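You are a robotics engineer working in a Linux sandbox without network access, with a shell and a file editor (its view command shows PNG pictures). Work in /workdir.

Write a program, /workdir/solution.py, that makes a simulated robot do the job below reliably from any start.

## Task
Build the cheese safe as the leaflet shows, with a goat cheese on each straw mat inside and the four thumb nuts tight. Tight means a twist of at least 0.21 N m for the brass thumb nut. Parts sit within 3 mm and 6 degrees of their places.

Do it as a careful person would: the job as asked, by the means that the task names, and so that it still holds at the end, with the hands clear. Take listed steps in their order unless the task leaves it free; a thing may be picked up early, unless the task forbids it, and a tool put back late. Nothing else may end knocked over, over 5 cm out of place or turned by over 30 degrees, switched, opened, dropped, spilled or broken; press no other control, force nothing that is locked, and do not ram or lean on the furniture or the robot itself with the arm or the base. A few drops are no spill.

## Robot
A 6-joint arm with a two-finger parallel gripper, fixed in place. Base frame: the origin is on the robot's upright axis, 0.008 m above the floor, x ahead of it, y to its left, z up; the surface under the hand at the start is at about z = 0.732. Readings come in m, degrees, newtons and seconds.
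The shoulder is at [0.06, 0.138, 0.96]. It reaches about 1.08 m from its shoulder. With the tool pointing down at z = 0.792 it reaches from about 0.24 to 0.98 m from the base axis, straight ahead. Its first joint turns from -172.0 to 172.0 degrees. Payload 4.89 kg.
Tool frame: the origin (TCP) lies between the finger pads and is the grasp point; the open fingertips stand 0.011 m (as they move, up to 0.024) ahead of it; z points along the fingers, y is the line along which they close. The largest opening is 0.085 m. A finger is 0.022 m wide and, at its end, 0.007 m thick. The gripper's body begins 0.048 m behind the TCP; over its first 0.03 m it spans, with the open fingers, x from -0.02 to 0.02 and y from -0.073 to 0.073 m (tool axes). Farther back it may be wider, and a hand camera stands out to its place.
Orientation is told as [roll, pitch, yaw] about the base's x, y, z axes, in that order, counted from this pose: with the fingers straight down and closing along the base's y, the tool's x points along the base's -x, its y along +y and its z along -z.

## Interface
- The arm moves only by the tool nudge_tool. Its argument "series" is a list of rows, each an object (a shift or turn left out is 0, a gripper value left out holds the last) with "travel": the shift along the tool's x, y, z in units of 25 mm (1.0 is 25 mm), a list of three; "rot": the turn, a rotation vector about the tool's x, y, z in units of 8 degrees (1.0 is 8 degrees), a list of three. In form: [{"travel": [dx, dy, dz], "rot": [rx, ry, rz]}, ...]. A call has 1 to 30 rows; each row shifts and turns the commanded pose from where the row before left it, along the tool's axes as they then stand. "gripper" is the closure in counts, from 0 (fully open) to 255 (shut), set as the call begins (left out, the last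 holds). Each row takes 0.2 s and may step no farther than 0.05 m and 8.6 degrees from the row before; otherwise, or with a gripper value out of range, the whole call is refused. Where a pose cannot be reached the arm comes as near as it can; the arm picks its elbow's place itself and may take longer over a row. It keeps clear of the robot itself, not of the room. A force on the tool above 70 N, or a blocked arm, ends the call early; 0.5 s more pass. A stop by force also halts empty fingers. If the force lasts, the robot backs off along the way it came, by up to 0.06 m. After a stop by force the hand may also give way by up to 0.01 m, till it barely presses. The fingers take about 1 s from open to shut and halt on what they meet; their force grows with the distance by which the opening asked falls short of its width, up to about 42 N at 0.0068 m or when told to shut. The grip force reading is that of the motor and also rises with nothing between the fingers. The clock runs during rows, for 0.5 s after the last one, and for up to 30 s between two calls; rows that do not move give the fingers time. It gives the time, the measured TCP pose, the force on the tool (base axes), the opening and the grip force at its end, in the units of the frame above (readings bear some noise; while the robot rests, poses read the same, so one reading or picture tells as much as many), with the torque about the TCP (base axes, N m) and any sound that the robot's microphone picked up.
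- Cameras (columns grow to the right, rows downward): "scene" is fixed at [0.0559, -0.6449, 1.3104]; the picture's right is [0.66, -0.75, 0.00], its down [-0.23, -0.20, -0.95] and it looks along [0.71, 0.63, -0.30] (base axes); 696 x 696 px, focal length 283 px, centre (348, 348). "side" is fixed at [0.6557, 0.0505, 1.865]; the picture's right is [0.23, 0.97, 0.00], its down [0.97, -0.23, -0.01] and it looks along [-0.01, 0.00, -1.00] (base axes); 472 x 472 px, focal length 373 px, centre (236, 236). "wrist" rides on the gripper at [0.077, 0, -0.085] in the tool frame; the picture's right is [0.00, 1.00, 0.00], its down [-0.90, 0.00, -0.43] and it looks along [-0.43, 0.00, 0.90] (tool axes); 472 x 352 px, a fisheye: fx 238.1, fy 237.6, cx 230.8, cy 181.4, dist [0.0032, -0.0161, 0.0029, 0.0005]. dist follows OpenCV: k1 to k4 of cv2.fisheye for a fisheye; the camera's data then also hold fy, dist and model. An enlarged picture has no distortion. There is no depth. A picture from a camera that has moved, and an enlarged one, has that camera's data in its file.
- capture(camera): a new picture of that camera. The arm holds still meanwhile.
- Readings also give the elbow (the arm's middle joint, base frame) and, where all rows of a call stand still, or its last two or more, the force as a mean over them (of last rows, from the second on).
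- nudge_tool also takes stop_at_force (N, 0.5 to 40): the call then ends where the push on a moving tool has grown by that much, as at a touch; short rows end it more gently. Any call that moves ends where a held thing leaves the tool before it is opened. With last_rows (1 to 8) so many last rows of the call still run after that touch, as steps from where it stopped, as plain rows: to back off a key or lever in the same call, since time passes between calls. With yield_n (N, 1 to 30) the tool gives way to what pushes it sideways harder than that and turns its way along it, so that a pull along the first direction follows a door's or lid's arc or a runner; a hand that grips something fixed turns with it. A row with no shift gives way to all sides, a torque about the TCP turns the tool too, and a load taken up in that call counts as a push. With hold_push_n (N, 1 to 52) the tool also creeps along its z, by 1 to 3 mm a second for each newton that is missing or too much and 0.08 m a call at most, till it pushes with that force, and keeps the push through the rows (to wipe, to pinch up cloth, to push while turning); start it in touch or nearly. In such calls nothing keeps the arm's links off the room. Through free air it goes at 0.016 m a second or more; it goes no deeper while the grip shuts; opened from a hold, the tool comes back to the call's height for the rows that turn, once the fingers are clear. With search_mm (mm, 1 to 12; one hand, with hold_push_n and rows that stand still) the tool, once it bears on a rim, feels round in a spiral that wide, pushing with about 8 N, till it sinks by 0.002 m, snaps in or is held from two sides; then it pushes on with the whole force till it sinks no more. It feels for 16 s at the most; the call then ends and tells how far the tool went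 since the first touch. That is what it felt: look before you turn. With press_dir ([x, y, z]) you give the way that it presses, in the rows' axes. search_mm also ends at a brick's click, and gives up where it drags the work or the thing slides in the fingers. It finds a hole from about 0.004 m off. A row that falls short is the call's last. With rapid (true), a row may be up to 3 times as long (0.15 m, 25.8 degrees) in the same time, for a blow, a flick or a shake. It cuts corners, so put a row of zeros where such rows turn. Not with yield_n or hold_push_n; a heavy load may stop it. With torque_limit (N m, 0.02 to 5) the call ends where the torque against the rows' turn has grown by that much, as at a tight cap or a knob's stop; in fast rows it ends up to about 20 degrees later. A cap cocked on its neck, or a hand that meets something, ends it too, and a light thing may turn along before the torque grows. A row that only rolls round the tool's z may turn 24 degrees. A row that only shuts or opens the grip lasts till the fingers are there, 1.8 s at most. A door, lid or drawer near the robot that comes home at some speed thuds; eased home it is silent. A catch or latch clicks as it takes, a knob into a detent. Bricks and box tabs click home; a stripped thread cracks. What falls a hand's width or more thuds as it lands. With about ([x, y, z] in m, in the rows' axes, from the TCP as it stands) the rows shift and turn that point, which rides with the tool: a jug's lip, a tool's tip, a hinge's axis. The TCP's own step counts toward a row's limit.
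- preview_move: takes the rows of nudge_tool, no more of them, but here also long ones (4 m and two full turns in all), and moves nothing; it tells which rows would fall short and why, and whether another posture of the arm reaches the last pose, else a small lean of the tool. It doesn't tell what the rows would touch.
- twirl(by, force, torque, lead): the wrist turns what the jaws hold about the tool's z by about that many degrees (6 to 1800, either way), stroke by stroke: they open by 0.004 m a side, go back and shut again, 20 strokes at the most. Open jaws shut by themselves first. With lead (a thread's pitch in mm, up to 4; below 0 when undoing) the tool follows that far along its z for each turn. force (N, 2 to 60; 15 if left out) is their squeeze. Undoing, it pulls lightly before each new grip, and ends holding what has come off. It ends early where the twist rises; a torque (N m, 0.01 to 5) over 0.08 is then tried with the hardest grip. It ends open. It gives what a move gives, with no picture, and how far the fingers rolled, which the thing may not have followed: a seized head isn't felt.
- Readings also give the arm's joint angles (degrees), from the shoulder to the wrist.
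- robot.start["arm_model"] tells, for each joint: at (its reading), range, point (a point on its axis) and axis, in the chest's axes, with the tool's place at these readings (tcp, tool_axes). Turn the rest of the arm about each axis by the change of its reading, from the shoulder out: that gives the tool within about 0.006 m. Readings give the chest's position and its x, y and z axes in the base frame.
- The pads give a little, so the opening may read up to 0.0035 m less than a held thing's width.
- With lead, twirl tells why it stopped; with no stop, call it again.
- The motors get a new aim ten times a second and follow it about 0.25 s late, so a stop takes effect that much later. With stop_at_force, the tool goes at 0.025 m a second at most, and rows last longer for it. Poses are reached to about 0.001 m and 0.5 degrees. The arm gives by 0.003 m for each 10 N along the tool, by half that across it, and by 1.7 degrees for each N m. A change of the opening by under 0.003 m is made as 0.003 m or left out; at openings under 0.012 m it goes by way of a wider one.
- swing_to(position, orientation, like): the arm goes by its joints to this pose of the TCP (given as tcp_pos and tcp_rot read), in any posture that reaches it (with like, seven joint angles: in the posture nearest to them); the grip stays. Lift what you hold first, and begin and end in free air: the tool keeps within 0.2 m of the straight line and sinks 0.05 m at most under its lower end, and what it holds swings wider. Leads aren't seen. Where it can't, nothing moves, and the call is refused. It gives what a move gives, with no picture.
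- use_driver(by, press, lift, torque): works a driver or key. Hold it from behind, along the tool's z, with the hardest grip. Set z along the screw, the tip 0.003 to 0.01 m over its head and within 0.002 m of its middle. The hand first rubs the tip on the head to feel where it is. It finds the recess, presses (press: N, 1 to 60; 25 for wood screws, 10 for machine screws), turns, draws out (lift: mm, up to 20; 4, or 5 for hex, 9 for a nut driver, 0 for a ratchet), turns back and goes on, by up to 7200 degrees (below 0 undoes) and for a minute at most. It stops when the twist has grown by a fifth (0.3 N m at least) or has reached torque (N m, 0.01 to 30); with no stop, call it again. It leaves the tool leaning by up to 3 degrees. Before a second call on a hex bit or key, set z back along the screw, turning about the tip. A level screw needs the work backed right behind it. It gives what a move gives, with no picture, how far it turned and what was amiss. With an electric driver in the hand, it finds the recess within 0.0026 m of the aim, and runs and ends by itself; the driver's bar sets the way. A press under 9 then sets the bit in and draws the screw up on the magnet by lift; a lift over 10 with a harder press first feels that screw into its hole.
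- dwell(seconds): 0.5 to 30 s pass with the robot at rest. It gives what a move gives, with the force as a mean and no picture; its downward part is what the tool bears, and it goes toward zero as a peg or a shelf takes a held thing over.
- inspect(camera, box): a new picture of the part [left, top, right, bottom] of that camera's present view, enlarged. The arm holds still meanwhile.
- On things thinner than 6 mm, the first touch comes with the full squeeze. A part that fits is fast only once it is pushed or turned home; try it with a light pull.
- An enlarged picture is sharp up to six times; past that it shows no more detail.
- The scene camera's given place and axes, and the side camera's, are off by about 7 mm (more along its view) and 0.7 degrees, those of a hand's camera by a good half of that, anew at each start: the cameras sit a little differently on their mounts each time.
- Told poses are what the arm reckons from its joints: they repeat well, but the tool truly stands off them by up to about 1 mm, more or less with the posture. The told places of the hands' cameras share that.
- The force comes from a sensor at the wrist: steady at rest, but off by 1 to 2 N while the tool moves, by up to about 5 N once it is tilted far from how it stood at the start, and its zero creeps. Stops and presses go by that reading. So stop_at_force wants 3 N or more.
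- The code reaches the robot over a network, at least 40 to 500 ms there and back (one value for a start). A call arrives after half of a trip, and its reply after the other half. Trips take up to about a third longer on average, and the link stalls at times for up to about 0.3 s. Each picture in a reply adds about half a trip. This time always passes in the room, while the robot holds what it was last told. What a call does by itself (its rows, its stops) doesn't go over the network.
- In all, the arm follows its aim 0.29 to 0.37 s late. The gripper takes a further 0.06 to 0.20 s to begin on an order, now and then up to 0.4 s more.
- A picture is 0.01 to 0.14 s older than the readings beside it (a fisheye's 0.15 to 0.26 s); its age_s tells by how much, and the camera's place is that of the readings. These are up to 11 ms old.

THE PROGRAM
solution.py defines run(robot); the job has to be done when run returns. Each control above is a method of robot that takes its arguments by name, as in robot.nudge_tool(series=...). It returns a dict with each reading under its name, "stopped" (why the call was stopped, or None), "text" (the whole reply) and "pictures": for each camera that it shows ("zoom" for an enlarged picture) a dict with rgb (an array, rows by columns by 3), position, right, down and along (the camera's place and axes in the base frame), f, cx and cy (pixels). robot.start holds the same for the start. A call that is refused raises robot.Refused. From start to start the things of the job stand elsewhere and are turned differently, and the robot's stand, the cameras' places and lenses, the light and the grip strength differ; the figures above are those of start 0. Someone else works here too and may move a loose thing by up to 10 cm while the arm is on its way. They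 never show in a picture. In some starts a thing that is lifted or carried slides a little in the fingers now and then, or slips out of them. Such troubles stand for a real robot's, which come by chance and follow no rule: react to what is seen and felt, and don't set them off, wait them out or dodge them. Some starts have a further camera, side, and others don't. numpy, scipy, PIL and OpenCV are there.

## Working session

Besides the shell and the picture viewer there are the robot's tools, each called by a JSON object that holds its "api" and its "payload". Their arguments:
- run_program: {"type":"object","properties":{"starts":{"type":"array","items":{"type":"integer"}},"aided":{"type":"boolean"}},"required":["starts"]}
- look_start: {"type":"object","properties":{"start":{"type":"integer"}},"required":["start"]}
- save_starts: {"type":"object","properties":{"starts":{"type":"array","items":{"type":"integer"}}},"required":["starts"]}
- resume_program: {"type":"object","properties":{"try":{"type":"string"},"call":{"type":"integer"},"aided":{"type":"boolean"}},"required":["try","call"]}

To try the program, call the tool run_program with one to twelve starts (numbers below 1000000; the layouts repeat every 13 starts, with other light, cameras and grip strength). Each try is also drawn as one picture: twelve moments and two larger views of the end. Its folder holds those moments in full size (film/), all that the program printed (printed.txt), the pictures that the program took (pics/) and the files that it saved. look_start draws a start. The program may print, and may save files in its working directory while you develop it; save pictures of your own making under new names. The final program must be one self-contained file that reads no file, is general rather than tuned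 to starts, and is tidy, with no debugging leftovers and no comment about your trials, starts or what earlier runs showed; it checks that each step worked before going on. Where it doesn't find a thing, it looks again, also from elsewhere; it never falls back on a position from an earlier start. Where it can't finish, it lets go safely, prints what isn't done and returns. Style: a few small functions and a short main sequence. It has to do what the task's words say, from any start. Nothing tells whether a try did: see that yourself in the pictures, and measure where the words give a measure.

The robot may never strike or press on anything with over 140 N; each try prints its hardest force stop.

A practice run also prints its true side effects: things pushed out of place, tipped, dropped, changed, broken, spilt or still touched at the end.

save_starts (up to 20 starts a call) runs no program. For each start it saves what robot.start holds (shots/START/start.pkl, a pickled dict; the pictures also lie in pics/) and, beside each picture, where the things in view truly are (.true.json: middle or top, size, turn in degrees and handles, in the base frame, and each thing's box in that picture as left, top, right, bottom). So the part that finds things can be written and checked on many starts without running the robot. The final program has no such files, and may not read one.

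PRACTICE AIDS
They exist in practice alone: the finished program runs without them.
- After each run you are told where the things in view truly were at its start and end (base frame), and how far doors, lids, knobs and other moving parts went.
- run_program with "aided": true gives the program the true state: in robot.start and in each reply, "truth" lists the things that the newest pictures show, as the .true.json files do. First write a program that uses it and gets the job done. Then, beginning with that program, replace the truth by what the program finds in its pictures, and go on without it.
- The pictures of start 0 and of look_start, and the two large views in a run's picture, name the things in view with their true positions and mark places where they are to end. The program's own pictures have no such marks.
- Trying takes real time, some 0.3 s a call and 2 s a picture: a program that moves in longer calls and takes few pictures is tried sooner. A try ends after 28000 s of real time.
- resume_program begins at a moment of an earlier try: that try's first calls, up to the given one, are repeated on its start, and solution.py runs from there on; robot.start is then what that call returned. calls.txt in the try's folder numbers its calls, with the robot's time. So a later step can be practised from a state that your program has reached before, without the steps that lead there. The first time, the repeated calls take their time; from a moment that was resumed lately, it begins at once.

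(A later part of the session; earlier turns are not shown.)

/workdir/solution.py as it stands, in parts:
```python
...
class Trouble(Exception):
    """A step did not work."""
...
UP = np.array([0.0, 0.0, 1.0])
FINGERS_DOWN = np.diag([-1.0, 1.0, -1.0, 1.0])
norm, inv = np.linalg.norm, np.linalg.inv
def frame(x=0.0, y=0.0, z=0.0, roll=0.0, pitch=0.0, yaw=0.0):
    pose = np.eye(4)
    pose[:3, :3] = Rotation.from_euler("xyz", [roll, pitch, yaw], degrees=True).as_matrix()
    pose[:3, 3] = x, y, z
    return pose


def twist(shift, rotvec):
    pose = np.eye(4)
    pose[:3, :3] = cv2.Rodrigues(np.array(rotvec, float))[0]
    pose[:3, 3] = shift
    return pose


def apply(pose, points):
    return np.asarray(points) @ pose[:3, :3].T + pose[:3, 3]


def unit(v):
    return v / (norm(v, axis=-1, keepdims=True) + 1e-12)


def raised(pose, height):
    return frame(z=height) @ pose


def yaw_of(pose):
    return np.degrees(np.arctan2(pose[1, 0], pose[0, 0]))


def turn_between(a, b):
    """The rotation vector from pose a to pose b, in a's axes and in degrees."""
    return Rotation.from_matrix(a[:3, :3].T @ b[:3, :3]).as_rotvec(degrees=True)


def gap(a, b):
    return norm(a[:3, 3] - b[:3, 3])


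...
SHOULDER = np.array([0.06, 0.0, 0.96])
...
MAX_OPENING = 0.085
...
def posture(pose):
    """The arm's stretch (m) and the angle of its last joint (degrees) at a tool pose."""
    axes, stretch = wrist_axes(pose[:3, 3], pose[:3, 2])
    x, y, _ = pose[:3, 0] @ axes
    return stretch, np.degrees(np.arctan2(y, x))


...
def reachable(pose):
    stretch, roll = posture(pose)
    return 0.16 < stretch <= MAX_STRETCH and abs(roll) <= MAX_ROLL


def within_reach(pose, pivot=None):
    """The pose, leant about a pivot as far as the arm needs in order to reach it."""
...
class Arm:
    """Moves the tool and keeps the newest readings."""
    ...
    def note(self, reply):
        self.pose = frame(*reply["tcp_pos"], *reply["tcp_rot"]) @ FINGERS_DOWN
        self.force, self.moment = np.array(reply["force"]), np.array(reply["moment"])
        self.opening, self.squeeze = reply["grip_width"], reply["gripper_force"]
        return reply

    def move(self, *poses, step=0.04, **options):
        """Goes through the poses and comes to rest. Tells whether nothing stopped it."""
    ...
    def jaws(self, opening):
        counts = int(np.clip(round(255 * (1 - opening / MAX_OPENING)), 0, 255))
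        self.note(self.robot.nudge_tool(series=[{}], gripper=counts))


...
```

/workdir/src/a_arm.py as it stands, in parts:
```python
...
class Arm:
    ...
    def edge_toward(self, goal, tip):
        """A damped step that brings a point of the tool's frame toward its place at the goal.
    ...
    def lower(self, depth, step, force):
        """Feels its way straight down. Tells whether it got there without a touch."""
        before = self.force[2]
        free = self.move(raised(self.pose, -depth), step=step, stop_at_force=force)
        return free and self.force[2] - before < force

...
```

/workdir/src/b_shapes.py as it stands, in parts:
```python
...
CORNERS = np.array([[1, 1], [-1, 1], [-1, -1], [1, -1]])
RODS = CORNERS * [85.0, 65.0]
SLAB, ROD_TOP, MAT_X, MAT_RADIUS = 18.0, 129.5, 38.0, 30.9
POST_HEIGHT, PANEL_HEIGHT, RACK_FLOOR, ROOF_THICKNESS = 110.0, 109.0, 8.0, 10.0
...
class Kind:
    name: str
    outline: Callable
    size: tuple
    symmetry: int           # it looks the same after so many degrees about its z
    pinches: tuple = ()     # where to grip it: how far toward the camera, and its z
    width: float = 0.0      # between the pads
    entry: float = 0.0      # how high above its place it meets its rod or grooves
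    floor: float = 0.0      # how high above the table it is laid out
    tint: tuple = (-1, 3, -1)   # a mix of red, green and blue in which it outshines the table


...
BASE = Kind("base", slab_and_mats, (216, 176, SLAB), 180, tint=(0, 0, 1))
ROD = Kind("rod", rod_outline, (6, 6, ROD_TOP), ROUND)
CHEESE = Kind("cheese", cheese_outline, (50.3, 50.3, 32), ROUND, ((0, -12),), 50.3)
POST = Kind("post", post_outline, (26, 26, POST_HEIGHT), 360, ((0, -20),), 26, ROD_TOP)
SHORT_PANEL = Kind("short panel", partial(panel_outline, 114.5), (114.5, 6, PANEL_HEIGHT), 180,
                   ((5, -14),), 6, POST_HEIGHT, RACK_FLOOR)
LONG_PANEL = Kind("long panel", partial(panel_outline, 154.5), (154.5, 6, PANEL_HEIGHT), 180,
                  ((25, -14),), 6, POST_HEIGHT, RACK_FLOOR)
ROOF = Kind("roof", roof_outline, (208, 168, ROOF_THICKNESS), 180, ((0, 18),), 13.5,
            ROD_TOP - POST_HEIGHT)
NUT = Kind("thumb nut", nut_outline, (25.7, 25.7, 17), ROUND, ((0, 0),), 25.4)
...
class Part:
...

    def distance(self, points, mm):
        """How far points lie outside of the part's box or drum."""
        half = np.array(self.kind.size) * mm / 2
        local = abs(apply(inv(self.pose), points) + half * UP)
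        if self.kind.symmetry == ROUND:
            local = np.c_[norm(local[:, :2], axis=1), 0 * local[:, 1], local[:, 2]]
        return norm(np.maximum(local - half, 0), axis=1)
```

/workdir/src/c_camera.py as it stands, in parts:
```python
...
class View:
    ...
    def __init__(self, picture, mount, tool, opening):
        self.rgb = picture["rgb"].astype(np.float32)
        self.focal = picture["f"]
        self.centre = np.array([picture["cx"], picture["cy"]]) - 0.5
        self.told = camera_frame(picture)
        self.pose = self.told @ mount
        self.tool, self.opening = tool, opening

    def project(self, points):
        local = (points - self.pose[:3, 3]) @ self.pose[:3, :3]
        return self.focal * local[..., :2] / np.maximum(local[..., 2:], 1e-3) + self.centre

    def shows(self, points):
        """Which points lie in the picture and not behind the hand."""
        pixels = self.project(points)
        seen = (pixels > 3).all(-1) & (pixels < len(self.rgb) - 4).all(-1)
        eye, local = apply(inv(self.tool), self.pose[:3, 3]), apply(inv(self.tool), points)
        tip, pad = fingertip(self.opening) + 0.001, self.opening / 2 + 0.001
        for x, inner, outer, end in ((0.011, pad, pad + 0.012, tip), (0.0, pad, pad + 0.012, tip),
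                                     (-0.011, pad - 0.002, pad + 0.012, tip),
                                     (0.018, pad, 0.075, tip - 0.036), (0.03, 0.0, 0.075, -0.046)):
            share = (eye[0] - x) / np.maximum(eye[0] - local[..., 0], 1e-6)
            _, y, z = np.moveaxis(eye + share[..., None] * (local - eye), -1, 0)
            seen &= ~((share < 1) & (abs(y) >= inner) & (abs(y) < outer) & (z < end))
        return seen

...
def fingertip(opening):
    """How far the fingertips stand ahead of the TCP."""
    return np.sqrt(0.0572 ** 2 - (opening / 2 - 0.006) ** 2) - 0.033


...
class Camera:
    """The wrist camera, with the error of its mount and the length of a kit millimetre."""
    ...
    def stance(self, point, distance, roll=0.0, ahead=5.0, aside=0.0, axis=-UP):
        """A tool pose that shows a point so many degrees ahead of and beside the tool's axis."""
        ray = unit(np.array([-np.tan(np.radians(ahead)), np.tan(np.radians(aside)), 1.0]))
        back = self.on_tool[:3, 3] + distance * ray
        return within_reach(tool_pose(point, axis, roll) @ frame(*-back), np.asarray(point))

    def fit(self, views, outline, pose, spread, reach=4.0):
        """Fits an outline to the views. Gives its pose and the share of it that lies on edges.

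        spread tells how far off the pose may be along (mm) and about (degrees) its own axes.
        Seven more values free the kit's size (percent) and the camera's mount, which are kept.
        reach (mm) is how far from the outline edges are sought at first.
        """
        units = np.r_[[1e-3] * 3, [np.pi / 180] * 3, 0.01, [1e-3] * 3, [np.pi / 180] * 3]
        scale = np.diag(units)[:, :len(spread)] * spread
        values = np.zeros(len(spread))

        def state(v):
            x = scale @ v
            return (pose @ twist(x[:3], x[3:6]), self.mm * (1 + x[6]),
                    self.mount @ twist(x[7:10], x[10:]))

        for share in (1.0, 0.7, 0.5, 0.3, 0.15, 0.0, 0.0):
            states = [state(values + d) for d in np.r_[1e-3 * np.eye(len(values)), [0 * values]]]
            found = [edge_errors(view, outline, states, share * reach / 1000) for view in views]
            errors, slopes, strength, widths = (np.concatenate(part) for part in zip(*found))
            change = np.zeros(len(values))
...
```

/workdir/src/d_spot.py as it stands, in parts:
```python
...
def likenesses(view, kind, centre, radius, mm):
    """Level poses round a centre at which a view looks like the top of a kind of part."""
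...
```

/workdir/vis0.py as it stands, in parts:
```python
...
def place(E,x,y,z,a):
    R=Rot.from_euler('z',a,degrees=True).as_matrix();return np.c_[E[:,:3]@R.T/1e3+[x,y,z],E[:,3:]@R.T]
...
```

```bash
cd /workdir && python3 - <<'E'
s=open('src/b_shapes.py').read()
s=s.replace('''    def distance(self, points, mm):''','''    def corners(self, mm):
        box = np.array(list(product((-0.5, 0.5), (-0.5, 0.5), (0, -1))))
        return apply(self.pose, box * self.kind.size * mm)

    def distance(self, points, mm):''')
s=s.replace("pinches: tuple = ()     #","pinch: tuple = ()       #")
import re
s=re.sub(r"\(\((\d+), (-?\d+)\),\)",r"(\1, \2)",s)
open('src/b_shapes.py','w').write(s)
s=open('src/c_camera.py').read()
s=s.replace('''        self.tool, self.opening = tool, opening
''','''        self.tool, self.opening = tool, opening
        self.clear = np.pad(np.ones(np.array(self.rgb.shape[:2]) - 8, np.uint8), 4)
''')
s=s.replace('''    def shows(self, points):
        """Which points lie in the picture and not behind the hand."""
        pixels = self.project(points)
        seen = (pixels > 3).all(-1) & (pixels < len(self.rgb) - 4).all(-1)
''','''    def cover(self, corners):
        """Leaves out what a box hides."""
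        hull = cv2.convexHull(self.project(corners).clip(-2e4, 2e4).astype(np.int32))
        cv2.polylines(cv2.fillConvexPoly(self.clear, hull, 0), [hull], True, 0, 16)

    def shows(self, points):
        """Which points lie in the picture and not behind the hand."""
        pixels = self.project(points).clip(0, np.array(self.clear.shape[::-1]) - 1).astype(int)
        seen = self.clear[pixels[..., 1], pixels[..., 0]] > 0
''')
s=s.replace("spread, reach=4.0):","spread, reach=4.0, axes=None):").replace("about (degrees) its own axes.\n","about (degrees) the given\n        axes, or its own.\n")
s=s.replace('''        values = np.zeros(len(spread))
''','''        values = np.zeros(len(spread))
        axes = pose if axes is None else axes
        local = inv(axes) @ pose
''').replace("(pose @ twist(x[:3], x[3:6]), self","(axes @ twist(x[:3], x[3:6]) @ local, self")
open('src/c_camera.py','w').write(s)
E
cat > src/e_bench.py <<'E'
# ---------------------------------------------------------------- what stands where

WORK_AREA = np.array([0.65, 0.15, 0.755])
SURVEY = (0.1, -0.3), (-0.15, -0.3), (-0.15, 0.0), (0.1, 0.0), (0.1, 0.3), (-0.15, 0.3)
ALL_ROUND = ((0, 0, 0, 0), (90, 18, 0, 0), (90, -18, 0, 0), (0, 0, 0.2, 0.5), (0, 0, 0.65, 0),
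             (0, 0, 0.2, -0.5), (-90, -18, 0, 0), (-90, 18, 0, 0))

# How far off a pose may be before a fit, as Camera.fit takes it.
UNCALIBRATED = 8, 8, 15, 0.1, 0.1, 3, 5, 4, 4, 4, 0.5, 0.5, 0.5
SHIFTED = 4, 4, 0.01, 0.001, 0.001, 0.3
LEVEL = 4, 4, 1, 0.1, 0.1, 4
ANYHOW = 4, 4, 4, 4, 4, 4
IN_HAND = 3, 0.7, 3, 0.7, 4, 1


def same_spot(a, b):
    return a.kind is b.kind and norm(a.pose[:2, 3] - b.pose[:2, 3]) < 0.02


def lean_of(pose):
    return np.degrees(np.arccos(min(1.0, abs(pose[2, 2]))))


class Bench:
    """Looks at the table and keeps track of the base and of the loose and the fitted parts."""

    def __init__(self, arm):
        self.arm, self.camera = arm, Camera(arm)
        self.base = frame(*WORK_AREA)
        self.loose, self.fitted = [], []
        self.held = None    # a Part, with its pose in the tool's frame

    def on_base(self, x, y, z, yaw=0.0):
        return self.base @ frame(*np.array([x, y, z]) * self.camera.mm, yaw=yaw)

    def table(self):
        return self.on_base(0, 0, -SLAB)[2, 3]

    def obstacles(self):
        rods = [Part(ROD, self.on_base(*rod, ROD_TOP)) for rod in RODS]
        return self.loose + self.fitted + rods + [Part(BASE, self.base)]

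    def free_height(self):
        """The height from which the hand and its load pass over everything, even leaning."""
        load = self.held.corners(self.camera.mm) if self.held else np.array([[0, 0, 0.03]])
        hang = (load[:, 2] + 0.15 * norm(load[:, :2], axis=1)).max()
        return self.on_base(0, 0, ROD_TOP)[2, 3] + 0.02 + hang

    def travel(self, goal):
        self.arm.travel(goal, self.free_height())

    def hover(self, point, distance):
        """Brings the camera as nearly above a point as the arm allows."""
        distance = max(distance, self.free_height() - self.camera.on_tool[2, 3] - point[2])
        now = np.clip(posture(self.arm.pose)[1], -150, 150)
        stances = {roll: self.camera.stance(point, distance, roll, ahead=0)
                   for roll in (now, 0, -90, 90, -150, 150)}
        self.travel(stances[min(stances, key=lambda r: lean_of(stances[r]) + abs(r - now) / 100)])

    def snap(self, point, radius):
        """A picture past what the hand holds."""
        view = self.camera.snap(point, radius)
        if self.held:
            view.cover(apply(self.arm.pose, self.held.corners(self.camera.mm)))
        return view

    def spot(self, view, kind, centre, radius):
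        """The parts of a kind that a view shows with their tops at about the centre's height."""
        for guess, likeness in likenesses(view, kind, centre, radius, self.camera.mm):
            pose, quality = self.camera.fit([view], kind.outline, guess, LEVEL)
            LOG('   spot', kind.name, _f(pose), '%.2f %.2f' % (likeness, quality))
            if quality > 0.66 and likeness * quality > 0.48:
                yield Part(kind, pose)

    def scan(self, point, radius, kinds):
        """Takes a picture and brings the list of the loose parts round a point up to date."""
        view = self.snap(point, radius)
        for kind in kinds:
            top = self.table() + (kind.floor + kind.size[2]) * self.camera.mm
            found = [part for part in self.spot(view, kind, np.r_[point[:2], top], 1.2 * radius)
                     if not any(same_spot(part, other) for other in self.fitted)]
            self.loose = found + [
                part for part in self.loose if part.kind is not kind or
                (norm(part.pose[:2, 3] - point[:2]) > 0.2 * radius
                 and not any(same_spot(part, other) for other in found))]

    def survey(self, kinds, spread=1.0, roll=0.0):
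        for ahead, left in SURVEY:
            point = self.base[:3, 3] + [spread * ahead, spread * left, 0.0]
            self.travel(self.camera.stance(point, 0.42, roll, ahead=10))
            self.scan(point, 0.22, kinds)

    def find(self, kind):
        """A loose part of a kind, with a close view of it from above."""
        surveys = [(1.0, 0.0), (1.5, 60.0), (0.7, -90.0)]
        radius = 0.6 * kind.size[0] * self.camera.mm + 0.015
        for _ in range(12):
            known = [part.pose[:3, 3] for part in self.loose if part.kind is kind]
            if known:
                point = min(known, key=norm)
                self.hover(point, 0.2 + radius)
                self.scan(point, 0.11 + radius / 2, {kind, POST})
                for part in self.loose:
                    if part.kind is kind and norm(part.pose[:3, 3] - point) < 0.015:
                        return part, self.snap(part.pose[:3, 3], radius)
            elif surveys:
                self.survey([kind], *surveys.pop(0))
        raise Trouble(f"no loose {kind.name} is to be seen")

    def find_base(self):
        """Finds roughly where the base is."""
        for ahead, left in ((0.0, 0.0),) + SURVEY:
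            point = self.base[:3, 3] + [ahead, left, 0.0]
            self.travel(self.camera.stance(point, 0.5, ahead=0 if self.held else 12))
            view = self.snap(point, 0.4)
            guesses = [guess for size in (0.9, 0.95, 1.0, 1.05, 1.1)
                       for guess in likenesses(view, BASE, point, 0.45, size * self.camera.mm)]
            pose, likeness = max(guesses, key=lambda guess: guess[1], default=(None, 0.0))
            if likeness > 0.6:
                self.base = pose
                return view
        raise Trouble("the base is not to be seen")

    def measure_base(self):
        """Views the base from all round, for its pose, the kit's size and the camera's mount."""
        for _ in range(3):
            self.find_base()
            middle, views = self.base[:3, 3], []
            out = unit((middle - SHOULDER) * [1, 1, 0])
            for roll, aside, lean_out, lean_left in ALL_ROUND:
                axis = unit(lean_out * out + lean_left * np.cross(UP, out) - UP)
                self.travel(self.camera.stance(middle, 0.29 / -axis[2], roll, 8, aside, axis))
                views.append(self.snap(middle + 0.03 * UP, 0.14))
            base = self.base
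            for reach in (16, 4):
                base, quality = self.camera.fit(views, base_outline, base, UNCALIBRATED, reach)
            LOG('base', _f(base), quality, self.camera.mm, _f(self.camera.mount))
            if quality > 0.84:
                self.base = base
                return
            self.camera.mount, self.camera.mm = np.eye(4), 0.001
        raise Trouble("the base could not be measured")

    def sight_corners(self, corners):
        """Measures the base anew from above some of its corners. Gives a view of each."""
        for _ in range(3):
            views = []
            for corner in corners:
                self.hover(self.on_base(*RODS[corner] + 16 * CORNERS[corner], 0)[:3, 3], 0.0)
                views.append(self.snap(self.on_base(*RODS[corner], 60)[:3, 3], 0.045))
            base, quality = self.camera.fit(views, slab_outline, self.base, SHIFTED)
            LOG(' corners', corners, _f(inv(self.base) @ base), '%.2f' % quality)
            if quality > 0.7:
                self.base = base
                return views
            view = self.find_base()
            self.base = self.camera.fit([view], slab_outline, self.base, SHIFTED[:5] + (4,), 10)[0]
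        raise Trouble("the base is not where it was")

    def measure_held(self):
        """Measures how the held part sits in the fingers."""
        kind, tool, corners = self.held.kind, self.arm.pose, self.held.corners(self.camera.mm)
        ends = corners[[np.argmax(corners @ [1, side, side]) for side in (1, -1)]]
        views = [self.camera.snap(point, 0.045)
                 for point in apply(tool, 0.7 * ends + 0.3 * corners.mean(0))]
        pose, quality = self.camera.fit(views, kind.outline, tool @ self.held.pose, IN_HAND, 3, tool)
        LOG(' in hand', _f(inv(tool) @ pose @ inv(self.held.pose)), '%.2f' % quality)
        if quality < 0.5:
            raise Trouble(f"the {kind.name} is not seen in the hand")
        self.held.pose = inv(tool) @ pose


E
cat > src/f_work.py <<'E'
# ---------------------------------------------------------------- choosing a grip

@dataclass
class Seat:
    """Where a part belongs on the base, and the corners by which that is measured."""
    kind: Kind
    place: tuple
    corners: tuple = ()

    def poses(self, bench):
        turns = range(0, 360, self.kind.symmetry)
        return [bench.on_base(*self.place) @ frame(yaw=turn) for turn in turns]


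def hand_points(opening):
    """Points on the fingers, knuckles, palm, body and camera, in the tool's frame."""
    tip, pad = 1000 * fingertip(opening), 500 * opening
    boxes = ((-11, 11, pad, pad + 9, tip - 37, tip), (-18, 18, pad + 3, pad + 31, -78, tip - 40),
             (-20, 20, 0, 40, -78, -48), (-40, 40, 0, 40, -150, -78), (50, 105, 0, 30, -120, -65))
    half = np.array([point for box in boxes for point in
                     product(*(np.linspace(*box[k:k + 2], 4) for k in (0, 2, 4)))])
    return np.r_[half, half * [1, -1, 1]] / 1000


def awkwardness(bench, tool, lift, hand):
    """A cost that grows as the hand comes near to things or to the end of its roll."""
    if not (reachable(tool) and reachable(raised(tool, lift))):
        return np.inf
    points = apply(tool, hand)
    gaps = [thing.distance(points, bench.camera.mm).min()
            for thing in bench.obstacles() if gap(thing.pose, tool) < 0.28]
    gaps = np.r_[gaps, points[:, 2].min() - bench.table()]
    crowding = (30 * np.exp(-gaps / 0.006) + 300 * (gaps < 0.001)).sum()
    return crowding + (posture(tool)[1] / 100) ** 2


def plan_grip(bench, part, seat, opening):
    """The tool's pose to take a part, and the part's pose in the tool once it is gripped."""
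    kind, mm, hand = part.kind, bench.camera.mm, hand_points(opening)
    behind = fingertip(kind.width * mm) - 0.011
    lowest, best = np.inf, None
    for lean in sorted(range(-50, 51, 5), key=abs):
        for yaw in range(0, 360, 90 if kind is POST else kind.symmetry):
            if abs(lean) >= lowest:
                return best
            grip = (frame(yaw=yaw) @ FINGERS_DOWN
                    @ frame(kind.pinch[0] * mm, 0, -kind.pinch[1] * mm, pitch=lean) @ frame(z=-behind))
            foot = frame(z=-kind.size[2] * mm, yaw=yaw)
            to_seat = min(awkwardness(bench, goal @ grip, kind.entry * mm + 0.02, hand)
                          for goal in seat.poses(bench))
            for rock in (0, -1.5, 1.5, -3, 3) if kind.floor else (0,):
                tool = part.pose @ foot @ frame(roll=rock) @ inv(foot) @ grip
                cost = abs(lean) + 4 * abs(rock) + to_seat + awkwardness(bench, tool, 0.03, hand)
                if cost < lowest:
                    lowest, best = cost, (tool, inv(grip))
                    LOG('   grip', lean, yaw, rock, '%.1f %.1f' % (cost, to_seat))
    if best is None:
        raise Trouble(f"the {kind.name} is out of reach")
    return best


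# ---------------------------------------------------------------- taking and seating parts

def levelled(pose):
    return frame(*pose[:3, 3], yaw=yaw_of(pose)) if lean_of(pose) < 5 else pose


def take(bench, seat):
    """Finds a part for a seat and grips it."""
    arm, camera, kind = bench.arm, bench.camera, seat.kind
    width = kind.width * camera.mm
    part, from_above = bench.find(kind)
    tool, in_hand = plan_grip(bench, part, seat, width + 0.014)
    arm.jaws(width + 0.014)
    bench.travel(within_reach(raised(tool, 0.04)))
    views = [from_above, bench.snap(part.pose[:3, 3], 0.6 * kind.size[0] * camera.mm + 0.015)]
    pose, quality = camera.fit(views, kind.outline, part.pose, ANYHOW)
    still = camera.fit(views[1:], kind.outline, pose, SHIFTED, 1)[1]
    LOG(' take', kind.name, _f(pose), _f(inv(part.pose) @ pose), '%.2f %.2f' % (quality, still), TRUE(kind, pose))
    if still < 0.55:
        raise Trouble(f"the {kind.name} has moved")
    tool = levelled(pose) @ inv(part.pose) @ tool
    arm.move(raised(tool, 0.03))
    free = arm.move(tool, step=0.005, stop_at_force=6)
    LOG(' down', free, _f(inv(tool) @ arm.pose), arm.force)
    if not free and gap(arm.pose, tool) > 0.003:
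        raise Trouble(f"the fingers met something beside the {kind.name}")
    arm.jaws(width - 0.0025 if kind is CHEESE else 0.0)
    LOG(' shut', arm.opening, width, arm.squeeze, arm.force)
    if abs(arm.opening - width) > 0.004:
        raise Trouble(f"the fingers missed the {kind.name}")
    bench.loose.remove(part)
    bench.held = Part(kind, in_hand)
    arm.move(raised(arm.pose, 0.025), step=0.008)


def between_grooves(bench, goal, corners, views):
    """A panel's place, set by the grooves of its two posts as they really stand."""
    grooves = []
    for corner, view in zip(corners, views):
        guess = bench.on_base(*POST_SEATS[corner].place)
        post, quality = bench.camera.fit([view], post_outline, guess, LEVEL, 2)
        LOG('  post', corner, _f(inv(guess) @ post), '%.2f' % quality)
        both = apply(post, np.eye(3)[:2] * 10 * bench.camera.mm)
        grooves.append(min(apply(inv(goal), both), key=norm))
    (x, y, _), (dx, dy, _) = np.mean(grooves, 0), grooves[0] - grooves[1]
    return goal @ frame(x, y, yaw=np.degrees(dy / dx))


def sight_seat(bench, seat):
    """Measures where the held part has to go."""
    views = bench.sight_corners(seat.corners) if seat.corners else []
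    kind, mm = seat.kind, bench.camera.mm
    hand, grip = hand_points(kind.width * mm + 0.01), inv(bench.held.pose)
    goal = min(seat.poses(bench), key=lambda p: awkwardness(bench, p @ grip, kind.entry * mm, hand))
    if kind in (SHORT_PANEL, LONG_PANEL):
        return between_grooves(bench, goal, seat.corners, views)
    if kind in (NUT, POST):
        guess = bench.on_base(*seat.place[:2], ROD_TOP)
        tip, quality = bench.camera.fit([bench.snap(guess[:3, 3], 0.01)], rod_outline, guess, SHIFTED, 1)
        LOG('  tip', _f(inv(guess) @ tip), '%.2f' % quality)
    return goal


def line_up(bench, goal):
    """Brings the held part's foot just above where it would be at a pose."""
    arm, held, mm = bench.arm, bench.held, bench.camera.mm
    tool, foot = goal @ inv(held.pose), held.corners(mm)[1::2]
    arm.move(raised(tool, 0.008))
    for height in (6, 4, 3, 2.5, 2, 2, 2, 2, 2, 2):
        arm.edge_toward(raised(tool, height / 1000), foot.mean(0))
        miss = apply(arm.pose, foot) - apply(tool, foot)
        LOG('   line', height, np.round(miss @ goal[:3, :3] * 1e3, 2)[[0, 3]].tolist(), np.round(turn_between(tool, arm.pose), 2))
        if height <= 3 and norm(miss[:, :2], axis=1).max() < 0.0003:
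            break


def seat_part(bench, seat):
    """Carries the held part to its seat and lowers it until it rests there."""
    arm, kind, mm = bench.arm, seat.kind, bench.camera.mm
    goal = sight_seat(bench, seat)
    entry = raised(goal, kind.entry * mm)

    def height():
        return (arm.pose @ bench.held.pose)[2, 3] - goal[2, 3]

    bench.travel(within_reach(raised(entry @ inv(bench.held.pose), 0.02)))
    for attempt in range(4):
        bench.measure_held()
        line_up(bench, entry)
        free = arm.lower(height() - kind.entry * mm + 0.005, 0.001, 4)
        LOG('  enter', free, '%.1f' % (height() / mm - kind.entry), arm.force, arm.moment, _f(inv(entry) @ arm.pose @ bench.held.pose), TRUE(kind, arm.pose @ bench.held.pose))
        if free and height() > 0.012:
            free = arm.lower(height() - 0.01, 0.005, 10)
            LOG('  slide', free, '%.1f' % (height() / mm), arm.force, arm.moment, _f(inv(goal) @ arm.pose @ bench.held.pose))
        if free:
            arm.lower(height() + 0.002, 0.001, 4)
            LOG('  rest', '%.1f' % (height() / mm), arm.force, arm.moment, _f(inv(goal) @ arm.pose @ bench.held.pose))
        if height() < 0.002:
            return
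        arm.move(raised(arm.pose, kind.entry * mm + 0.012 - height()), step=0.01)
    raise Trouble(f"the {kind.name} does not go into its place")


def let_go(bench):
    arm = bench.arm
    arm.jaws(min(arm.opening + 0.012, MAX_OPENING))
    bench.held = None
    arm.move(within_reach(raised(arm.pose, 0.04)), step=0.01)


def check_seated(bench, seat):
    """Looks whether the part sits in its place. If not, it counts as loose again."""
    kind, goals = seat.kind, seat.poses(bench)
    radius = 0.6 * kind.size[0] * bench.camera.mm + 0.015
    bench.hover(goals[0][:3, 3], 0.1 + 2 * radius)
    view = bench.snap(goals[0][:3, 3], radius)
    pose, quality = bench.camera.fit([view], kind.outline, goals[0], LEVEL)
    LOG(' seated', kind.name, _f(inv(goals[0]) @ pose), '%.2f' % quality, TRUE(kind, pose))
    bench.fitted.append(Part(kind, pose))


def tighten(bench):
    arm = bench.arm
    for _ in range(4):
        reply = arm.note(arm.robot.twirl(by=1800, force=15, torque=0.3, lead=1.0))
        LOG(' twirl', reply["text"], TRUE(NUT, arm.pose))
        bench.camera.snap(apply(arm.pose, [0, 0, 0.02]), 0.03)
        if reply["stopped"]:
            break


def fit_part(bench, seat):
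    for _ in range(3):
        try:
            take(bench, seat)
            seat_part(bench, seat)
            if seat.kind is NUT:
                tighten(bench)
            let_go(bench)
            return check_seated(bench, seat)
        except Trouble as trouble:
            print(f"Trying again: {trouble}.")
            LOG('TROUBLE', trouble)
            if bench.held:
                raise
            let_go(bench)
    raise Trouble(f"a {seat.kind.name} could not be fitted")


POST_SEATS = [Seat(POST, (*RODS[k], POST_HEIGHT, 180 + 90 * k), (k,)) for k in range(4)]
SEATS = ([Seat(CHEESE, (side * MAT_X, 0, CHEESE.size[2]), (k,)) for k, side in enumerate((1, -1))]
         + POST_SEATS
         + [Seat(kind, (*(RODS[k] + RODS[k - 1]) / 2, PANEL_HEIGHT, 90 + 90 * k), (k - 1, k))
            for kind, k in ((SHORT_PANEL, 0), (SHORT_PANEL, 2), (LONG_PANEL, 1), (LONG_PANEL, 3))]
         + [Seat(ROOF, (0, 0, POST_HEIGHT + ROOF_THICKNESS))]
         + [Seat(NUT, (*RODS[k], ROD_TOP + NUT.size[2]), (k,)) for k in range(4)])


def run(robot):
    bench = Bench(Arm(robot))
    try:
        bench.measure_base()
        bench.survey({seat.kind for seat in SEATS})
        for seat in SEATS:
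            fit_part(bench, seat)
    except Trouble as trouble:
        print(f"Not finished: {trouble}.")
E
cat > src/z_dev.py <<'E'


import pickle as _pk, time as _time, traceback as _tb
_TN={'cheese':'round goat cheese','post':'grooved post','short panel':'short mesh panel','long panel':'long mesh panel','roof':'cheese safe roof','thumb nut':'brass thumb nut','base':'cheese safe base'}
_R=None;_L=None
def LOG(*a):
    print('%d/%.0f'%(_R.n,_R.t),*a,file=_L,flush=True)
def TRUE(kind,pose):
    T=[t for t in (_R.truth or []) if t['name']==_TN[kind.name]]
    if not T: return ''
    t=min(T,key=lambda t:norm(pose[:3,3]-t['centre']))
    return 'TRUE %s yaw %s tilt %s z %s'%(t['centre'],t['yaw'],t['tilt'],t['foot_top_z'])
class _Rec:
    def __init__(s,robot):
        s._r=robot;s.start=robot.start;s.Refused=robot.Refused;s.log=[('start',{},s.strip(robot.start))];s.n=0;s.truth=robot.start.get('truth');s.t=0
    def strip(s,r):
        r=dict(r);r['pictures']={k:{a:b for a,b in v.items() if a!='rgb'} for k,v in r.get('pictures',{}).items()};return r
    def __getattr__(s,name):
        def call(**kw):
            r=getattr(s._r,name)(**kw);s.n+=1
            s.log.append((name,kw,s.strip(r)));s.truth=r.get('truth');s.t=r.get('t',s.t)
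            extra=[l for l in r['text'].split('\n') if l.split(':')[0] not in('t','tcp_pos','tcp_rot','force','moment','grip_width','gripper_force','joint angles','elbow','chest position','chest axes') and 'of its own' not in l and 'mean' not in l[:30] and 'joints allow' not in l]
            if (extra or r['stopped']) and name!='twirl': LOG('      [%s]'%name,r['stopped'],extra)
            return r
        return call
def _f(p):
    e=Rotation.from_matrix(p[:3,:3]).as_euler('xyz',degrees=True)
    return '(%.2f %.2f %.2f | %.2f %.2f %.2f)'%(*(p[:3,3]*1e3),*e)
_run=run
def run(robot):
    global _R,_L
    _R=_Rec(robot);_L=open('dev.txt','w')
    try: _run(_R)
    except Exception: LOG(_tb.format_exc());raise
    finally: _pk.dump(_R.log,open('log.pkl','wb'))
E
cat > build.sh <<'E'
#!/bin/bash
cd /workdir
if [ "$1" = final ]; then cat src/[a-g]_*.py | grep -v '^ *LOG(' > solution.py; else cat src/[a-g]_*.py $1 src/z_dev.py > solution.py; fi
python3 -m py_compile solution.py && wc -l solution.py
E
chmod +x build.sh; ./build.sh
```

```text
962 solution.py
```

{"api": "run_program", "payload": {"starts": [1,5], "aided": true}}

```text
start 1: the program ran to its end; ended at 382 s after 225 calls; force stops 0; side effects: safe post3 is still touched; picture: runs/011_start1/film.png
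truly, at the start (base frame, m): grooved post middle [0.496, 0.201, 0.798], turned -133.0 degrees; grooved post middle [0.701, 0.247, 0.798], turned -44.0 degrees; grooved post middle [0.649, 0.325, 0.798], turned 151.0 degrees; grooved post middle [0.547, 0.348, 0.798], turned 116.0 degrees; short mesh panel middle [0.824, 0.337, 0.806], turned -129.0 degrees; short mesh panel middle [0.857, 0.31, 0.806], turned -129.0 degrees; long mesh panel middle [0.89, 0.284, 0.806], turned -129.0 degrees; long mesh panel middle [0.923, 0.257, 0.806], turned -129.0 degrees; round goat cheese middle [0.89, 0.094, 0.759], turned 94.0 degrees; round goat cheese middle [0.433, -0.142, 0.759], turned -67.0 degrees; cheese safe roof middle [0.742, -0.191, 0.763], turned 152.0 degrees; brass thumb nut middle [0.478, 0.373, 0.751], turned 109.0 degrees; brass thumb nut middle [0.548, 0.281, 0.751], turned -64.0 degrees; brass thumb nut middle [0.801, 0.029, 0.751], turned -78.0 degrees; brass thumb nut middle [0.448, 0.1, 0.751], turned 158.0 degrees; cheese slate middle [0.545, -0.093, 0.746], turned -103.0 degrees
truly, at the end (base frame, m): grooved post middle [0.631, 0.195, 0.817], turned -103.0 degrees; grooved post middle [0.701, 0.247, 0.798], turned -44.0 degrees; grooved post middle [0.649, 0.325, 0.798], turned 151.0 degrees; grooved post middle [0.593, 0.028, 0.96], turned -12.0 degrees; short mesh panel middle [0.824, 0.337, 0.806], turned -129.0 degrees; short mesh panel middle [0.857, 0.31, 0.806], turned -129.0 degrees; long mesh panel middle [0.89, 0.284, 0.806], turned -129.0 degrees; long mesh panel middle [0.923, 0.257, 0.806], turned -129.0 degrees; round goat cheese middle [0.667, 0.06, 0.777], turned 171.0 degrees; round goat cheese middle [0.684, 0.135, 0.777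], turned 40.0 degrees; cheese safe roof middle [0.742, -0.191, 0.763], turned 152.0 degrees; brass thumb nut middle [0.478, 0.373, 0.751], turned 109.0 degrees; brass thumb nut middle [0.548, 0.281, 0.751], turned -64.0 degrees; brass thumb nut middle [0.801, 0.029, 0.751], turned -78.0 degrees; brass thumb nut middle [0.448, 0.1, 0.751], turned 158.0 degrees; cheese safe base middle [0.676, 0.098, 0.817], turned -103.0 degrees
Trying again: the post does not go into its place.
Not finished: the post does not go into its place.

start 5: the program ran to its end; ended at 413 s after 212 calls; force stops 0; side effects: safe post2 is still touched; picture: runs/011_start5/film.png
truly, at the start (base frame, m): grooved post middle [0.729, 0.148, 0.797], turned -101.0 degrees; grooved post middle [0.65, 0.213, 0.797], turned -39.0 degrees; grooved post middle [0.802, 0.172, 0.797], turned 161.0 degrees; grooved post middle [0.767, 0.392, 0.797], turned 78.0 degrees; short mesh panel middle [0.898, 0.252, 0.804], turned -123.0 degrees; short mesh panel middle [0.933, 0.229, 0.804], turned -123.0 degrees; long mesh panel middle [0.967, 0.206, 0.804], turned -123.0 degrees; long mesh panel middle [1.002, 0.184, 0.804], turned -123.0 degrees; round goat cheese middle [0.589, 0.132, 0.758], turned 31.0 degrees; round goat cheese middle [0.529, 0.002, 0.758], turned -151.0 degrees; cheese safe roof middle [0.877, -0.284, 0.762], turned -92.0 degrees; brass thumb nut middle [0.915, -0.123, 0.751], turned -169.0 degrees; brass thumb nut middle [0.634, 0.295, 0.751], turned 171.0 degrees; brass thumb nut middle [0.776, 0.258, 0.751], turned -115.0 degrees; brass thumb nut middle [0.546, -0.196, 0.751], turned 80.0 degrees; cheese slate middle [0.635, -0.194, 0.746], turned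 77.0 degrees
truly, at the end (base frame, m): grooved post middle [0.686, -0.071, 0.814], turned -14.0 degrees; grooved post middle [0.725, 0.093, 0.814], turned -103.0 degrees; grooved post middle [0.811, -0.102, 0.956], turned 77.0 degrees; grooved post middle [0.767, 0.392, 0.797], turned 78.0 degrees; short mesh panel middle [0.898, 0.252, 0.804], turned -123.0 degrees; short mesh panel middle [0.933, 0.229, 0.804], turned -123.0 degrees; long mesh panel middle [0.967, 0.206, 0.804], turned -123.0 degrees; long mesh panel middle [1.002, 0.184, 0.804], turned -123.0 degrees; round goat cheese middle [0.759, -0.04, 0.776], turned 82.0 degrees; round goat cheese middle [0.776, 0.032, 0.776], turned -44.0 degrees; cheese safe roof middle [0.877, -0.284, 0.762], turned -92.0 degrees; brass thumb nut middle [0.915, -0.123, 0.751], turned -169.0 degrees; brass thumb nut middle [0.634, 0.295, 0.751], turned 171.0 degrees; brass thumb nut middle [0.776, 0.258, 0.751], turned -115.0 degrees; brass thumb nut middle [0.546, -0.196, 0.751], turned 80.0 degrees; cheese safe base middle [0.768, -0.004, 0.815], turned -103.0 degrees
Trying again: the post does not go into its place.
Not finished: the post does not go into its place.
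```

```bash
cd /workdir && grep -v -e ' spot ' -e ' grip ' runs/011_start1/dev.txt | cut -c1-230 | head -120
```

```text
18/32 base (675.77 96.52 761.04 | 0.07 0.10 77.12) 0.9435483870967742 0.0010111062487405504 (-2.98 1.14 0.44 | 0.02 -0.11 0.02)
36/90  take cheese (431.78 -142.59 775.86 | -0.93 -1.21 -0.02) (-0.47 0.36 -0.01 | -0.93 -1.21 -0.02) 1.00 1.00 TRUE [0.433, -0.142, 0.759] yaw -67.0 tilt 0 z [0.743, 0.775]
38/94  down True (-0.52 -0.05 -0.28 | -0.10 0.10 0.08) [ 0.5 -0.3  0.5]
39/96  shut 0.0508 0.05085864431164968 4.4 [0.5 0.  0.8]
42/103  corners (0,) (-0.08 -0.27 -0.00 | -0.00 0.00 0.01) 1.00
45/107  in hand (1.45 -0.09 0.46 | 0.17 -3.91 0.01) 0.91
47/110    line 6 [[-0.12, 0.22, 5.66], [-0.08, 0.18, 5.63]] [ 0.13 -0.42  0.05]
48/111    line 4 [[-0.02, 0.18, 3.56], [0.02, 0.14, 3.53]] [ 0.13 -0.42  0.05]
49/113    line 3 [[-0.02, 0.18, 3.66], [0.02, 0.14, 3.63]] [ 0.13 -0.42  0.05]
50/114       [nudge_tool] stopped in row 6: the force on the tool changed by as much as was asked; the commanded pose now lies on the row's line, as far along as the tool got ["stopped in row 6: the force on the tool changed by as
50/114   enter False 0.7 [ 0.6 -0.1  1. ] [0.   0.05 0.01] (-0.22 0.15 0.74 | -0.33 -0.29 -0.04) TRUE [0.685, 0.134, 0.777] yaw 40.0 tilt 0 z [0.761, 0.793]
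54/121  seated cheese (-0.53 0.29 1.27 | 0.00 0.00 -0.00) 0.97 TRUE [0.685, 0.134, 0.777] yaw 40.0 tilt 0 z [0.761, 0.793]
60/132  take cheese (889.43 93.22 775.60 | -0.67 -0.25 -0.03) (-0.04 0.19 -0.21 | -0.67 -0.25 -0.03) 0.99 1.00 TRUE [0.89, 0.094, 0.759] yaw 94.0 tilt 0 z [0.743, 0.775]
62/135  down True (-0.17 0.58 -0.53 | 0.30 0.00 0.07) [0.3 0.1 0.9]
63/137  shut 0.0505 0.05085864431164968 5.9 [ 0.2 -0.4  1.2]
66/143  corners (1,) (0.00 0.39 0.00 | 0.00 0.00 -0.00) 0.85
69/148  in hand (1.36 -0.74 1.04 | -1.02 -3.03 -0.03) 0.95
71/151    line 6 [[-0.15, 0.55, 5.77], [-0.11, 0.51, 5.68]] [ 0.14 -0.03  0.05]
72/152    line 4 [[0.45, -0.3, 4.62], [0.48, -0.33, 4.43]] [ 0.24 -0.03  0.05]
73/154    line 3 [[-0.17, 0.17, 2.72], [-0.14, 0.14, 2.53]] [ 0.24 -0.03  0.05]
74/155       [nudge_tool] stopped in row 5: the force on the tool changed by as much as was asked; the commanded pose now lies on the row's line, as far along as the tool got ["stopped in row 5: the force on the tool changed by as
74/155   enter False 0.4 [ 0.8 -0.2  1.1] [0.01 0.05 0.  ] (-0.30 -0.05 0.42 | -0.14 -0.03 -0.05) TRUE [0.667, 0.059, 0.777] yaw 171.0 tilt 1 z [0.761, 0.794]
78/161  seated cheese (-0.79 0.15 0.99 | 0.00 -0.00 -0.00) 0.98 TRUE [0.667, 0.059, 0.777] yaw 171.0 tilt 0 z [0.761, 0.793]
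84/172  take post (496.17 200.34 853.22 | 0.41 -0.49 -133.31) (0.07 0.02 -0.56 | 0.41 -0.49 -0.06) 1.00 1.00 TRUE [0.496, 0.201, 0.798] yaw -133.0 tilt 0 z [0.743, 0.854]
86/176  down True (0.17 -0.22 -0.25 | -0.20 0.20 -0.21) [ 0.2 -0.5  0.8]
87/178  shut 0.0265 0.026288762467254312 25.3 [ 0.  -0.3  1. ]
90/183  corners (0,) (-0.05 -0.20 -0.00 | -0.00 0.00 -0.00) 1.00
91/183   tip (-0.02 0.09 0.00 | -0.00 0.00 -0.00) 1.00
94/186  in hand (0.32 -0.78 -0.38 | -0.25 -0.32 0.38) 0.95
96/189    line 6 [[0.33, 0.6, 5.74], [0.24, 0.69, 5.71]] [-0.15 -0.09 -0.19]
97/190    line 4 [[0.13, 0.59, 3.34], [0.27, 0.45, 3.31]] [-0.15 -0.08  0.31]
98/192    line 3 [[-0.34, -0.06, 3.54], [-0.43, 0.02, 3.51]] [-0.15 -0.09 -0.19]
99/193    line 2.5 [[0.42, -0.71, 3.34], [0.33, -0.62, 3.31]] [-0.15 -0.09 -0.19]
100/194    line 2 [[-0.47, 0.05, 1.14], [-0.33, -0.09, 1.11]] [-0.15 -0.08  0.31]
101/196    line 2 [[0.18, 0.81, 2.14], [0.32, 0.67, 2.11]] [-0.15 -0.08  0.31]
102/197    line 2 [[0.44, -0.81, 1.84], [0.35, -0.72, 1.81]] [-0.15 -0.09 -0.19]
103/198    line 2 [[-0.5, -0.3, 2.04], [-0.59, -0.21, 2.01]] [-0.15 -0.09 -0.19]
104/200    line 2 [[0.18, 0.77, 2.64], [0.09, 0.86, 2.61]] [-0.15 -0.09 -0.19]
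105/201    line 2 [[-0.54, -0.07, 1.34], [-0.4, -0.21, 1.31]] [-0.15 -0.08  0.31]
106/204   enter True -4.3 [ 1.3 -0.6  0.8] [0.06 0.06 0.01] (0.39 -0.59 -4.37 | 0.18 0.15 -0.31) TRUE [0.631, 0.196, 0.944] yaw -103.0 tilt 0 z [0.888, 0.999]
107/205       [nudge_tool] stopped in row 5: the force on the tool changed by as much as was asked; the commanded pose now lies on the row's line, as far along as the tool got ["stopped in row 5: the force on the tool changed by a
107/205   slide False 115.8 [1.  0.2 1.1] [ 0.01 -0.07  0.01] (0.66 -0.54 117.06 | 0.28 0.15 -0.31)
110/207  in hand (0.24 0.16 -0.01 | 0.27 0.22 0.04) 0.92
112/210    line 6 [[-0.24, 0.29, 6.25], [-0.31, 0.36, 6.25]] [ 0.12  0.13 -0.16]
113/211    line 4 [[0.3, -0.3, 3.85], [0.23, -0.23, 3.84]] [ 0.12  0.13 -0.16]
114/213    line 3 [[0.18, -0.19, 2.65], [0.33, -0.35, 2.64]] [0.12 0.13 0.34]
115/214    line 2.5 [[-0.48, 0.45, 2.85], [-0.56, 0.52, 2.85]] [ 0.12  0.13 -0.16]
116/215    line 2 [[0.01, -0.36, 2.45], [-0.06, -0.29, 2.44]] [ 0.12  0.13 -0.16]
117/217    line 2 [[-0.12, -0.26, 2.25], [0.04, -0.42, 2.24]] [0.12 0.13 0.34]
118/218    line 2 [[0.01, -0.36, 2.15], [-0.06, -0.29, 2.14]] [ 0.12  0.13 -0.16]
119/219    line 2 [[0.01, -0.36, 2.15], [-0.06, -0.29, 2.14]] [ 0.12  0.13 -0.16]
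120/221    line 2 [[0.24, 0.44, 1.45], [0.39, 0.28, 1.44]] [0.12 0.13 0.34]
121/222    line 2 [[0.53, 0.47, 2.35], [0.46, 0.55, 2.34]] [ 0.12  0.13 -0.16]
122/225   enter True -5.1 [ 0.3 -0.5  0.5] [0.06 0.03 0.01] (-0.85 0.21 -5.15 | -0.13 -0.12 0.16) TRUE [0.632, 0.196, 0.943] yaw -102.0 tilt 0 z [0.887, 0.999]
123/226       [nudge_tool] stopped in row 5: the force on the tool changed by as much as was asked; the commanded pose now lies on the row's line, as far along as the tool got ["stopped in row 5: the force on the tool changed by a
123/226   slide False 114.9 [ 1.2 -0.4 -0.1] [0.02 0.05 0.01] (-0.62 0.87 116.19 | -0.03 -0.12 0.16)
126/228  in hand (-0.40 -0.20 -0.56 | 0.07 0.49 -0.30) 0.92
128/231    line 6 [[0.58, 1.01, 5.97], [0.61, 0.99, 6.04]] [-0.21 -0.38  0.05]
129/232    line 4 [[-0.24, 0.11, 3.87], [-0.22, 0.09, 3.94]] [-0.21 -0.38  0.05]
130/234    line 3 [[-0.0, -0.04, 2.97], [0.02, -0.06, 3.04]] [-0.21 -0.38  0.05]
131/237   enter True -5.5 [ 0.7 -0.1  0.4] [-0.01  0.04  0.  ] (0.79 -1.10 -5.60 | 0.38 0.21 -0.05) TRUE [0.631, 0.196, 0.942] yaw -103.0 tilt 0 z [0.886, 0.998]
132/243   slide True 11.3 [ 5.7 -0.8  2. ] [0.02 0.11 0.02] (0.36 -0.42 11.44 | 0.48 0.31 -0.05)
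133/245       [nudge_tool] stopped in row 7: the force on the tool changed by as much as was asked; the commanded pose now lies on the row's line, as far along as the tool got ["stopped in row 7: the force on the tool changed by a
133/245   rest 6.9 [ 5.9 -1.   0.6] [0.06 0.07 0.01] (0.46 -0.48 6.94 | 0.38 0.21 -0.05)
136/249  in hand (0.27 0.39 0.25 | -0.03 -0.26 -0.06) 0.90
138/252    line 6 [[-0.76, -0.34, 6.5], [-0.76, -0.33, 6.41]] [ 0.06  0.26 -0.01]
139/253    line 4 [[0.13, 0.28, 4.4], [0.12, 0.28, 4.31]] [ 0.06  0.26 -0.01]
140/254    line 3 [[0.57, -0.34, 2.3], [0.57, -0.33, 2.21]] [ 0.06  0.26 -0.01]
141/256    line 2.5 [[-0.14, 0.53, 3.5], [-0.14, 0.53, 3.41]] [ 0.06  0.26 -0.01]
142/257    line 2 [[0.4, -0.06, 1.1], [0.4, -0.06, 1.01]] [ 0.06  0.26 -0.01]
143/258    line 2 [[0.07, -0.86, 2.1], [0.07, -0.86, 2.01]] [ 0.06  0.26 -0.01]
144/260    line 2 [[0.15, 0.59, 1.8], [0.15, 0.6, 1.71]] [ 0.06  0.26 -0.01]
145/261    line 2 [[0.15, 0.59, 1.9], [0.15, 0.6, 1.81]] [ 0.06  0.26 -0.01]
146/262    line 2 [[-0.93, -0.06, 2.8], [-0.93, -0.06, 2.71]] [ 0.06  0.26 -0.01]
147/264    line 2 [[-0.19, -0.61, 2.0], [-0.19, -0.61, 1.91]] [ 0.06  0.26 -0.01]
148/266   enter True -5.6 [ 0.1  0.1 -0.3] [-0.02  0.01  0.01] (0.39 0.38 -5.65 | -0.26 -0.06 0.01) TRUE [0.631, 0.195, 0.942] yaw -103.0 tilt 0 z [0.887, 0.998]
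149/272   slide True 10.2 [ 0.8 -0.2  0.5] [0.01 0.09 0.  ] (0.55 -0.23 10.29 | -0.26 -0.06 0.01)
150/276   rest -0.6 [ 0.1 -0.4  3.1] [0.05 0.06 0.01] (0.41 -0.14 -0.61 | -0.26 -0.06 0.01)
154/282  seated post (0.71 -1.19 -0.39 | 0.00 0.00 -0.09) 0.91 TRUE [0.631, 0.195, 0.817] yaw -103.0 tilt 0 z [0.761, 0.872]
160/290  take post (546.55 346.72 854.23 | 0.35 0.12 116.49) (-0.10 0.03 0.58 | 0.35 0.12 -0.10) 0.99 1.00 TRUE [0.547, 0.348, 0.798] yaw 116.0 tilt 0 z [0.743, 0.854]
162/294  down True (-0.35 0.36 -0.34 | 0.10 0.00 0.09) [0.5 0.2 0.9]
163/296  shut 0.0265 0.026288762467254312 25.9 [0.5 0.1 0.8]
166/302  corners (1,) (-0.00 0.38 0.00 | 0.00 -0.00 0.16) 0.80
167/302   tip (0.23 -0.02 0.00 | -0.00 -0.00 -0.00) 1.00
170/307  in hand (-0.10 -0.86 0.85 | -0.49 -0.33 0.64) 0.98
172/310    line 6 [[0.71, 0.79, 5.83], [0.59, 0.91, 5.98]] [-0.05  0.26 -0.27]
173/311    line 4 [[-0.82, 0.02, 4.15], [-0.71, -0.09, 4.25]] [0.04 0.26 0.23]
174/312    line 3 [[-0.41, -0.04, 3.05], [-0.53, 0.09, 3.15]] [ 0.05  0.26 -0.27]
175/314    line 2.5 [[0.4, -0.83, 2.35], [0.51, -0.94, 2.45]] [0.04 0.26 0.23]
176/315    line 2 [[0.33, 0.34, 2.05], [0.2, 0.46, 2.15]] [ 0.05  0.26 -0.27]
177/316    line 2 [[0.22, 0.46, 1.85], [0.32, 0.35, 1.95]] [0.04 0.26 0.23]
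178/318    line 2 [[-0.61, -0.44, 1.85], [-0.5, -0.55, 1.95]] [0.04 0.26 0.23]
179/319    line 2 [[0.01, 0.37, 1.85], [-0.11, 0.49, 1.95]] [ 0.05  0.26 -0.27]
180/320    line 2 [[0.01, 0.37, 1.85], [-0.11, 0.49, 1.95]] [ 0.05  0.26 -0.27]
181/322    line 2 [[-0.63, -0.35, 2.45], [-0.52, -0.45, 2.55]] [0.04 0.26 0.23]
182/325   enter True -5.1 [0.2 0.  0.2] [0.01 0.03 0.  ] (-0.28 -0.85 -5.20 | 0.26 0.05 -0.23) TRUE [0.593, 0.027, 0.943] yaw -12.0 tilt 1 z [0.887, 0.999]
183/326       [nudge_tool] stopped in row 5: the force on the tool changed by as much as was asked; the commanded pose now lies on the row's line, as far along as the tool got ["stopped in row 5: the force on the tool changed by a
183/326   slide False 115.4 [ 1.8 -0.4  1.7] [0.01 0.09 0.01] (-0.23 -1.12 116.64 | 0.26 -0.15 -0.33)
186/328  in hand (0.11 0.49 -0.32 | 0.66 0.11 -0.15) 0.94
188/331    line 6 [[-0.15, 0.39, 6.31], [-0.11, 0.35, 6.15]] [ 0.1  -0.23  0.08]
189/332    line 4 [[0.0, 0.63, 4.21], [0.04, 0.59, 4.06]] [ 0.1  -0.23  0.08]
190/334    line 3 [[0.61, -0.85, 2.98], [0.42, -0.66, 2.88]] [ 0.   -0.22 -0.42]
191/335    line 2.5 [[-0.6, 0.05, 2.78], [-0.57, 0.01, 2.68]] [ 0.   -0.23  0.08]
192/336    line 2 [[-0.52, -0.2, 1.5], [-0.49, -0.24, 1.35]] [ 0.1  -0.23  0.08]
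193/338    line 2 [[0.59, -0.16, 2.31], [0.63, -0.19, 2.15]] [ 0.1  -0.23  0.08]
194/339    line 2 [[0.23, 0.44, 2.18], [0.27, 0.4, 2.08]] [ 0.   -0.23  0.08]
195/340    line 2 [[0.23, 0.44, 2.08], [0.27, 0.4, 1.98]] [ 0.   -0.23  0.08]
196/342    line 2 [[-0.1, -0.39, 2.08], [-0.29, -0.21, 1.98]] [ 0.   -0.22 -0.42]
197/343    line 2 [[-0.4, -0.28, 1.9], [-0.37, -0.32, 1.75]] [ 0.1  -0.23  0.08]
198/346   enter True -5.1 [0.4 0.3 0.6] [-0.01  0.02  0.01] (-0.14 0.36 -5.17 | -0.13 0.00 -0.08) TRUE [0.593, 0.028, 0.943] yaw -12.0 tilt 0 z [0.887, 0.998]
199/347       [nudge_tool] stopped in row 5: the force on the tool changed by as much as was asked; the commanded pose now lies on the row's line, as far along as the tool got ["stopped in row 5: the force on the tool changed by a
199/347   slide False 115.5 [0.9 0.3 1.4] [-0.04  0.02  0.01] (-0.55 -0.01 116.76 | -0.23 0.00 -0.08)
202/349  in hand (-0.24 -0.25 -0.41 | 0.03 0.08 0.04) 0.95
204/352    line 6 [[0.35, -0.28, 6.51], [0.41, -0.34, 6.75]] [-0.27  0.25  0.13]
205/353    line 4 [[-0.48, 0.21, 3.31], [-0.66, 0.38, 3.55]] [-0.27  0.26 -0.37]
206/354    line 3 [[-0.62, 0.35, 3.21], [-0.52, 0.24, 3.45]] [-0.27  0.25  0.23]
207/356    line 2.5 [[0.34, -0.25, 2.21], [0.44, -0.36, 2.45]] [-0.27  0.25  0.23]
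208/357    line 2 [[-0.24, 0.06, 2.11], [-0.42, 0.23, 2.35]] [-0.27  0.26 -0.37]
209/358    line 2 [[0.43, -0.23, 1.81], [0.54, -0.34, 2.05]] [-0.27  0.25  0.23]
210/360    line 2 [[-0.33, 0.42, 1.81], [-0.22, 0.31, 2.05]] [-0.27  0.25  0.23]
```

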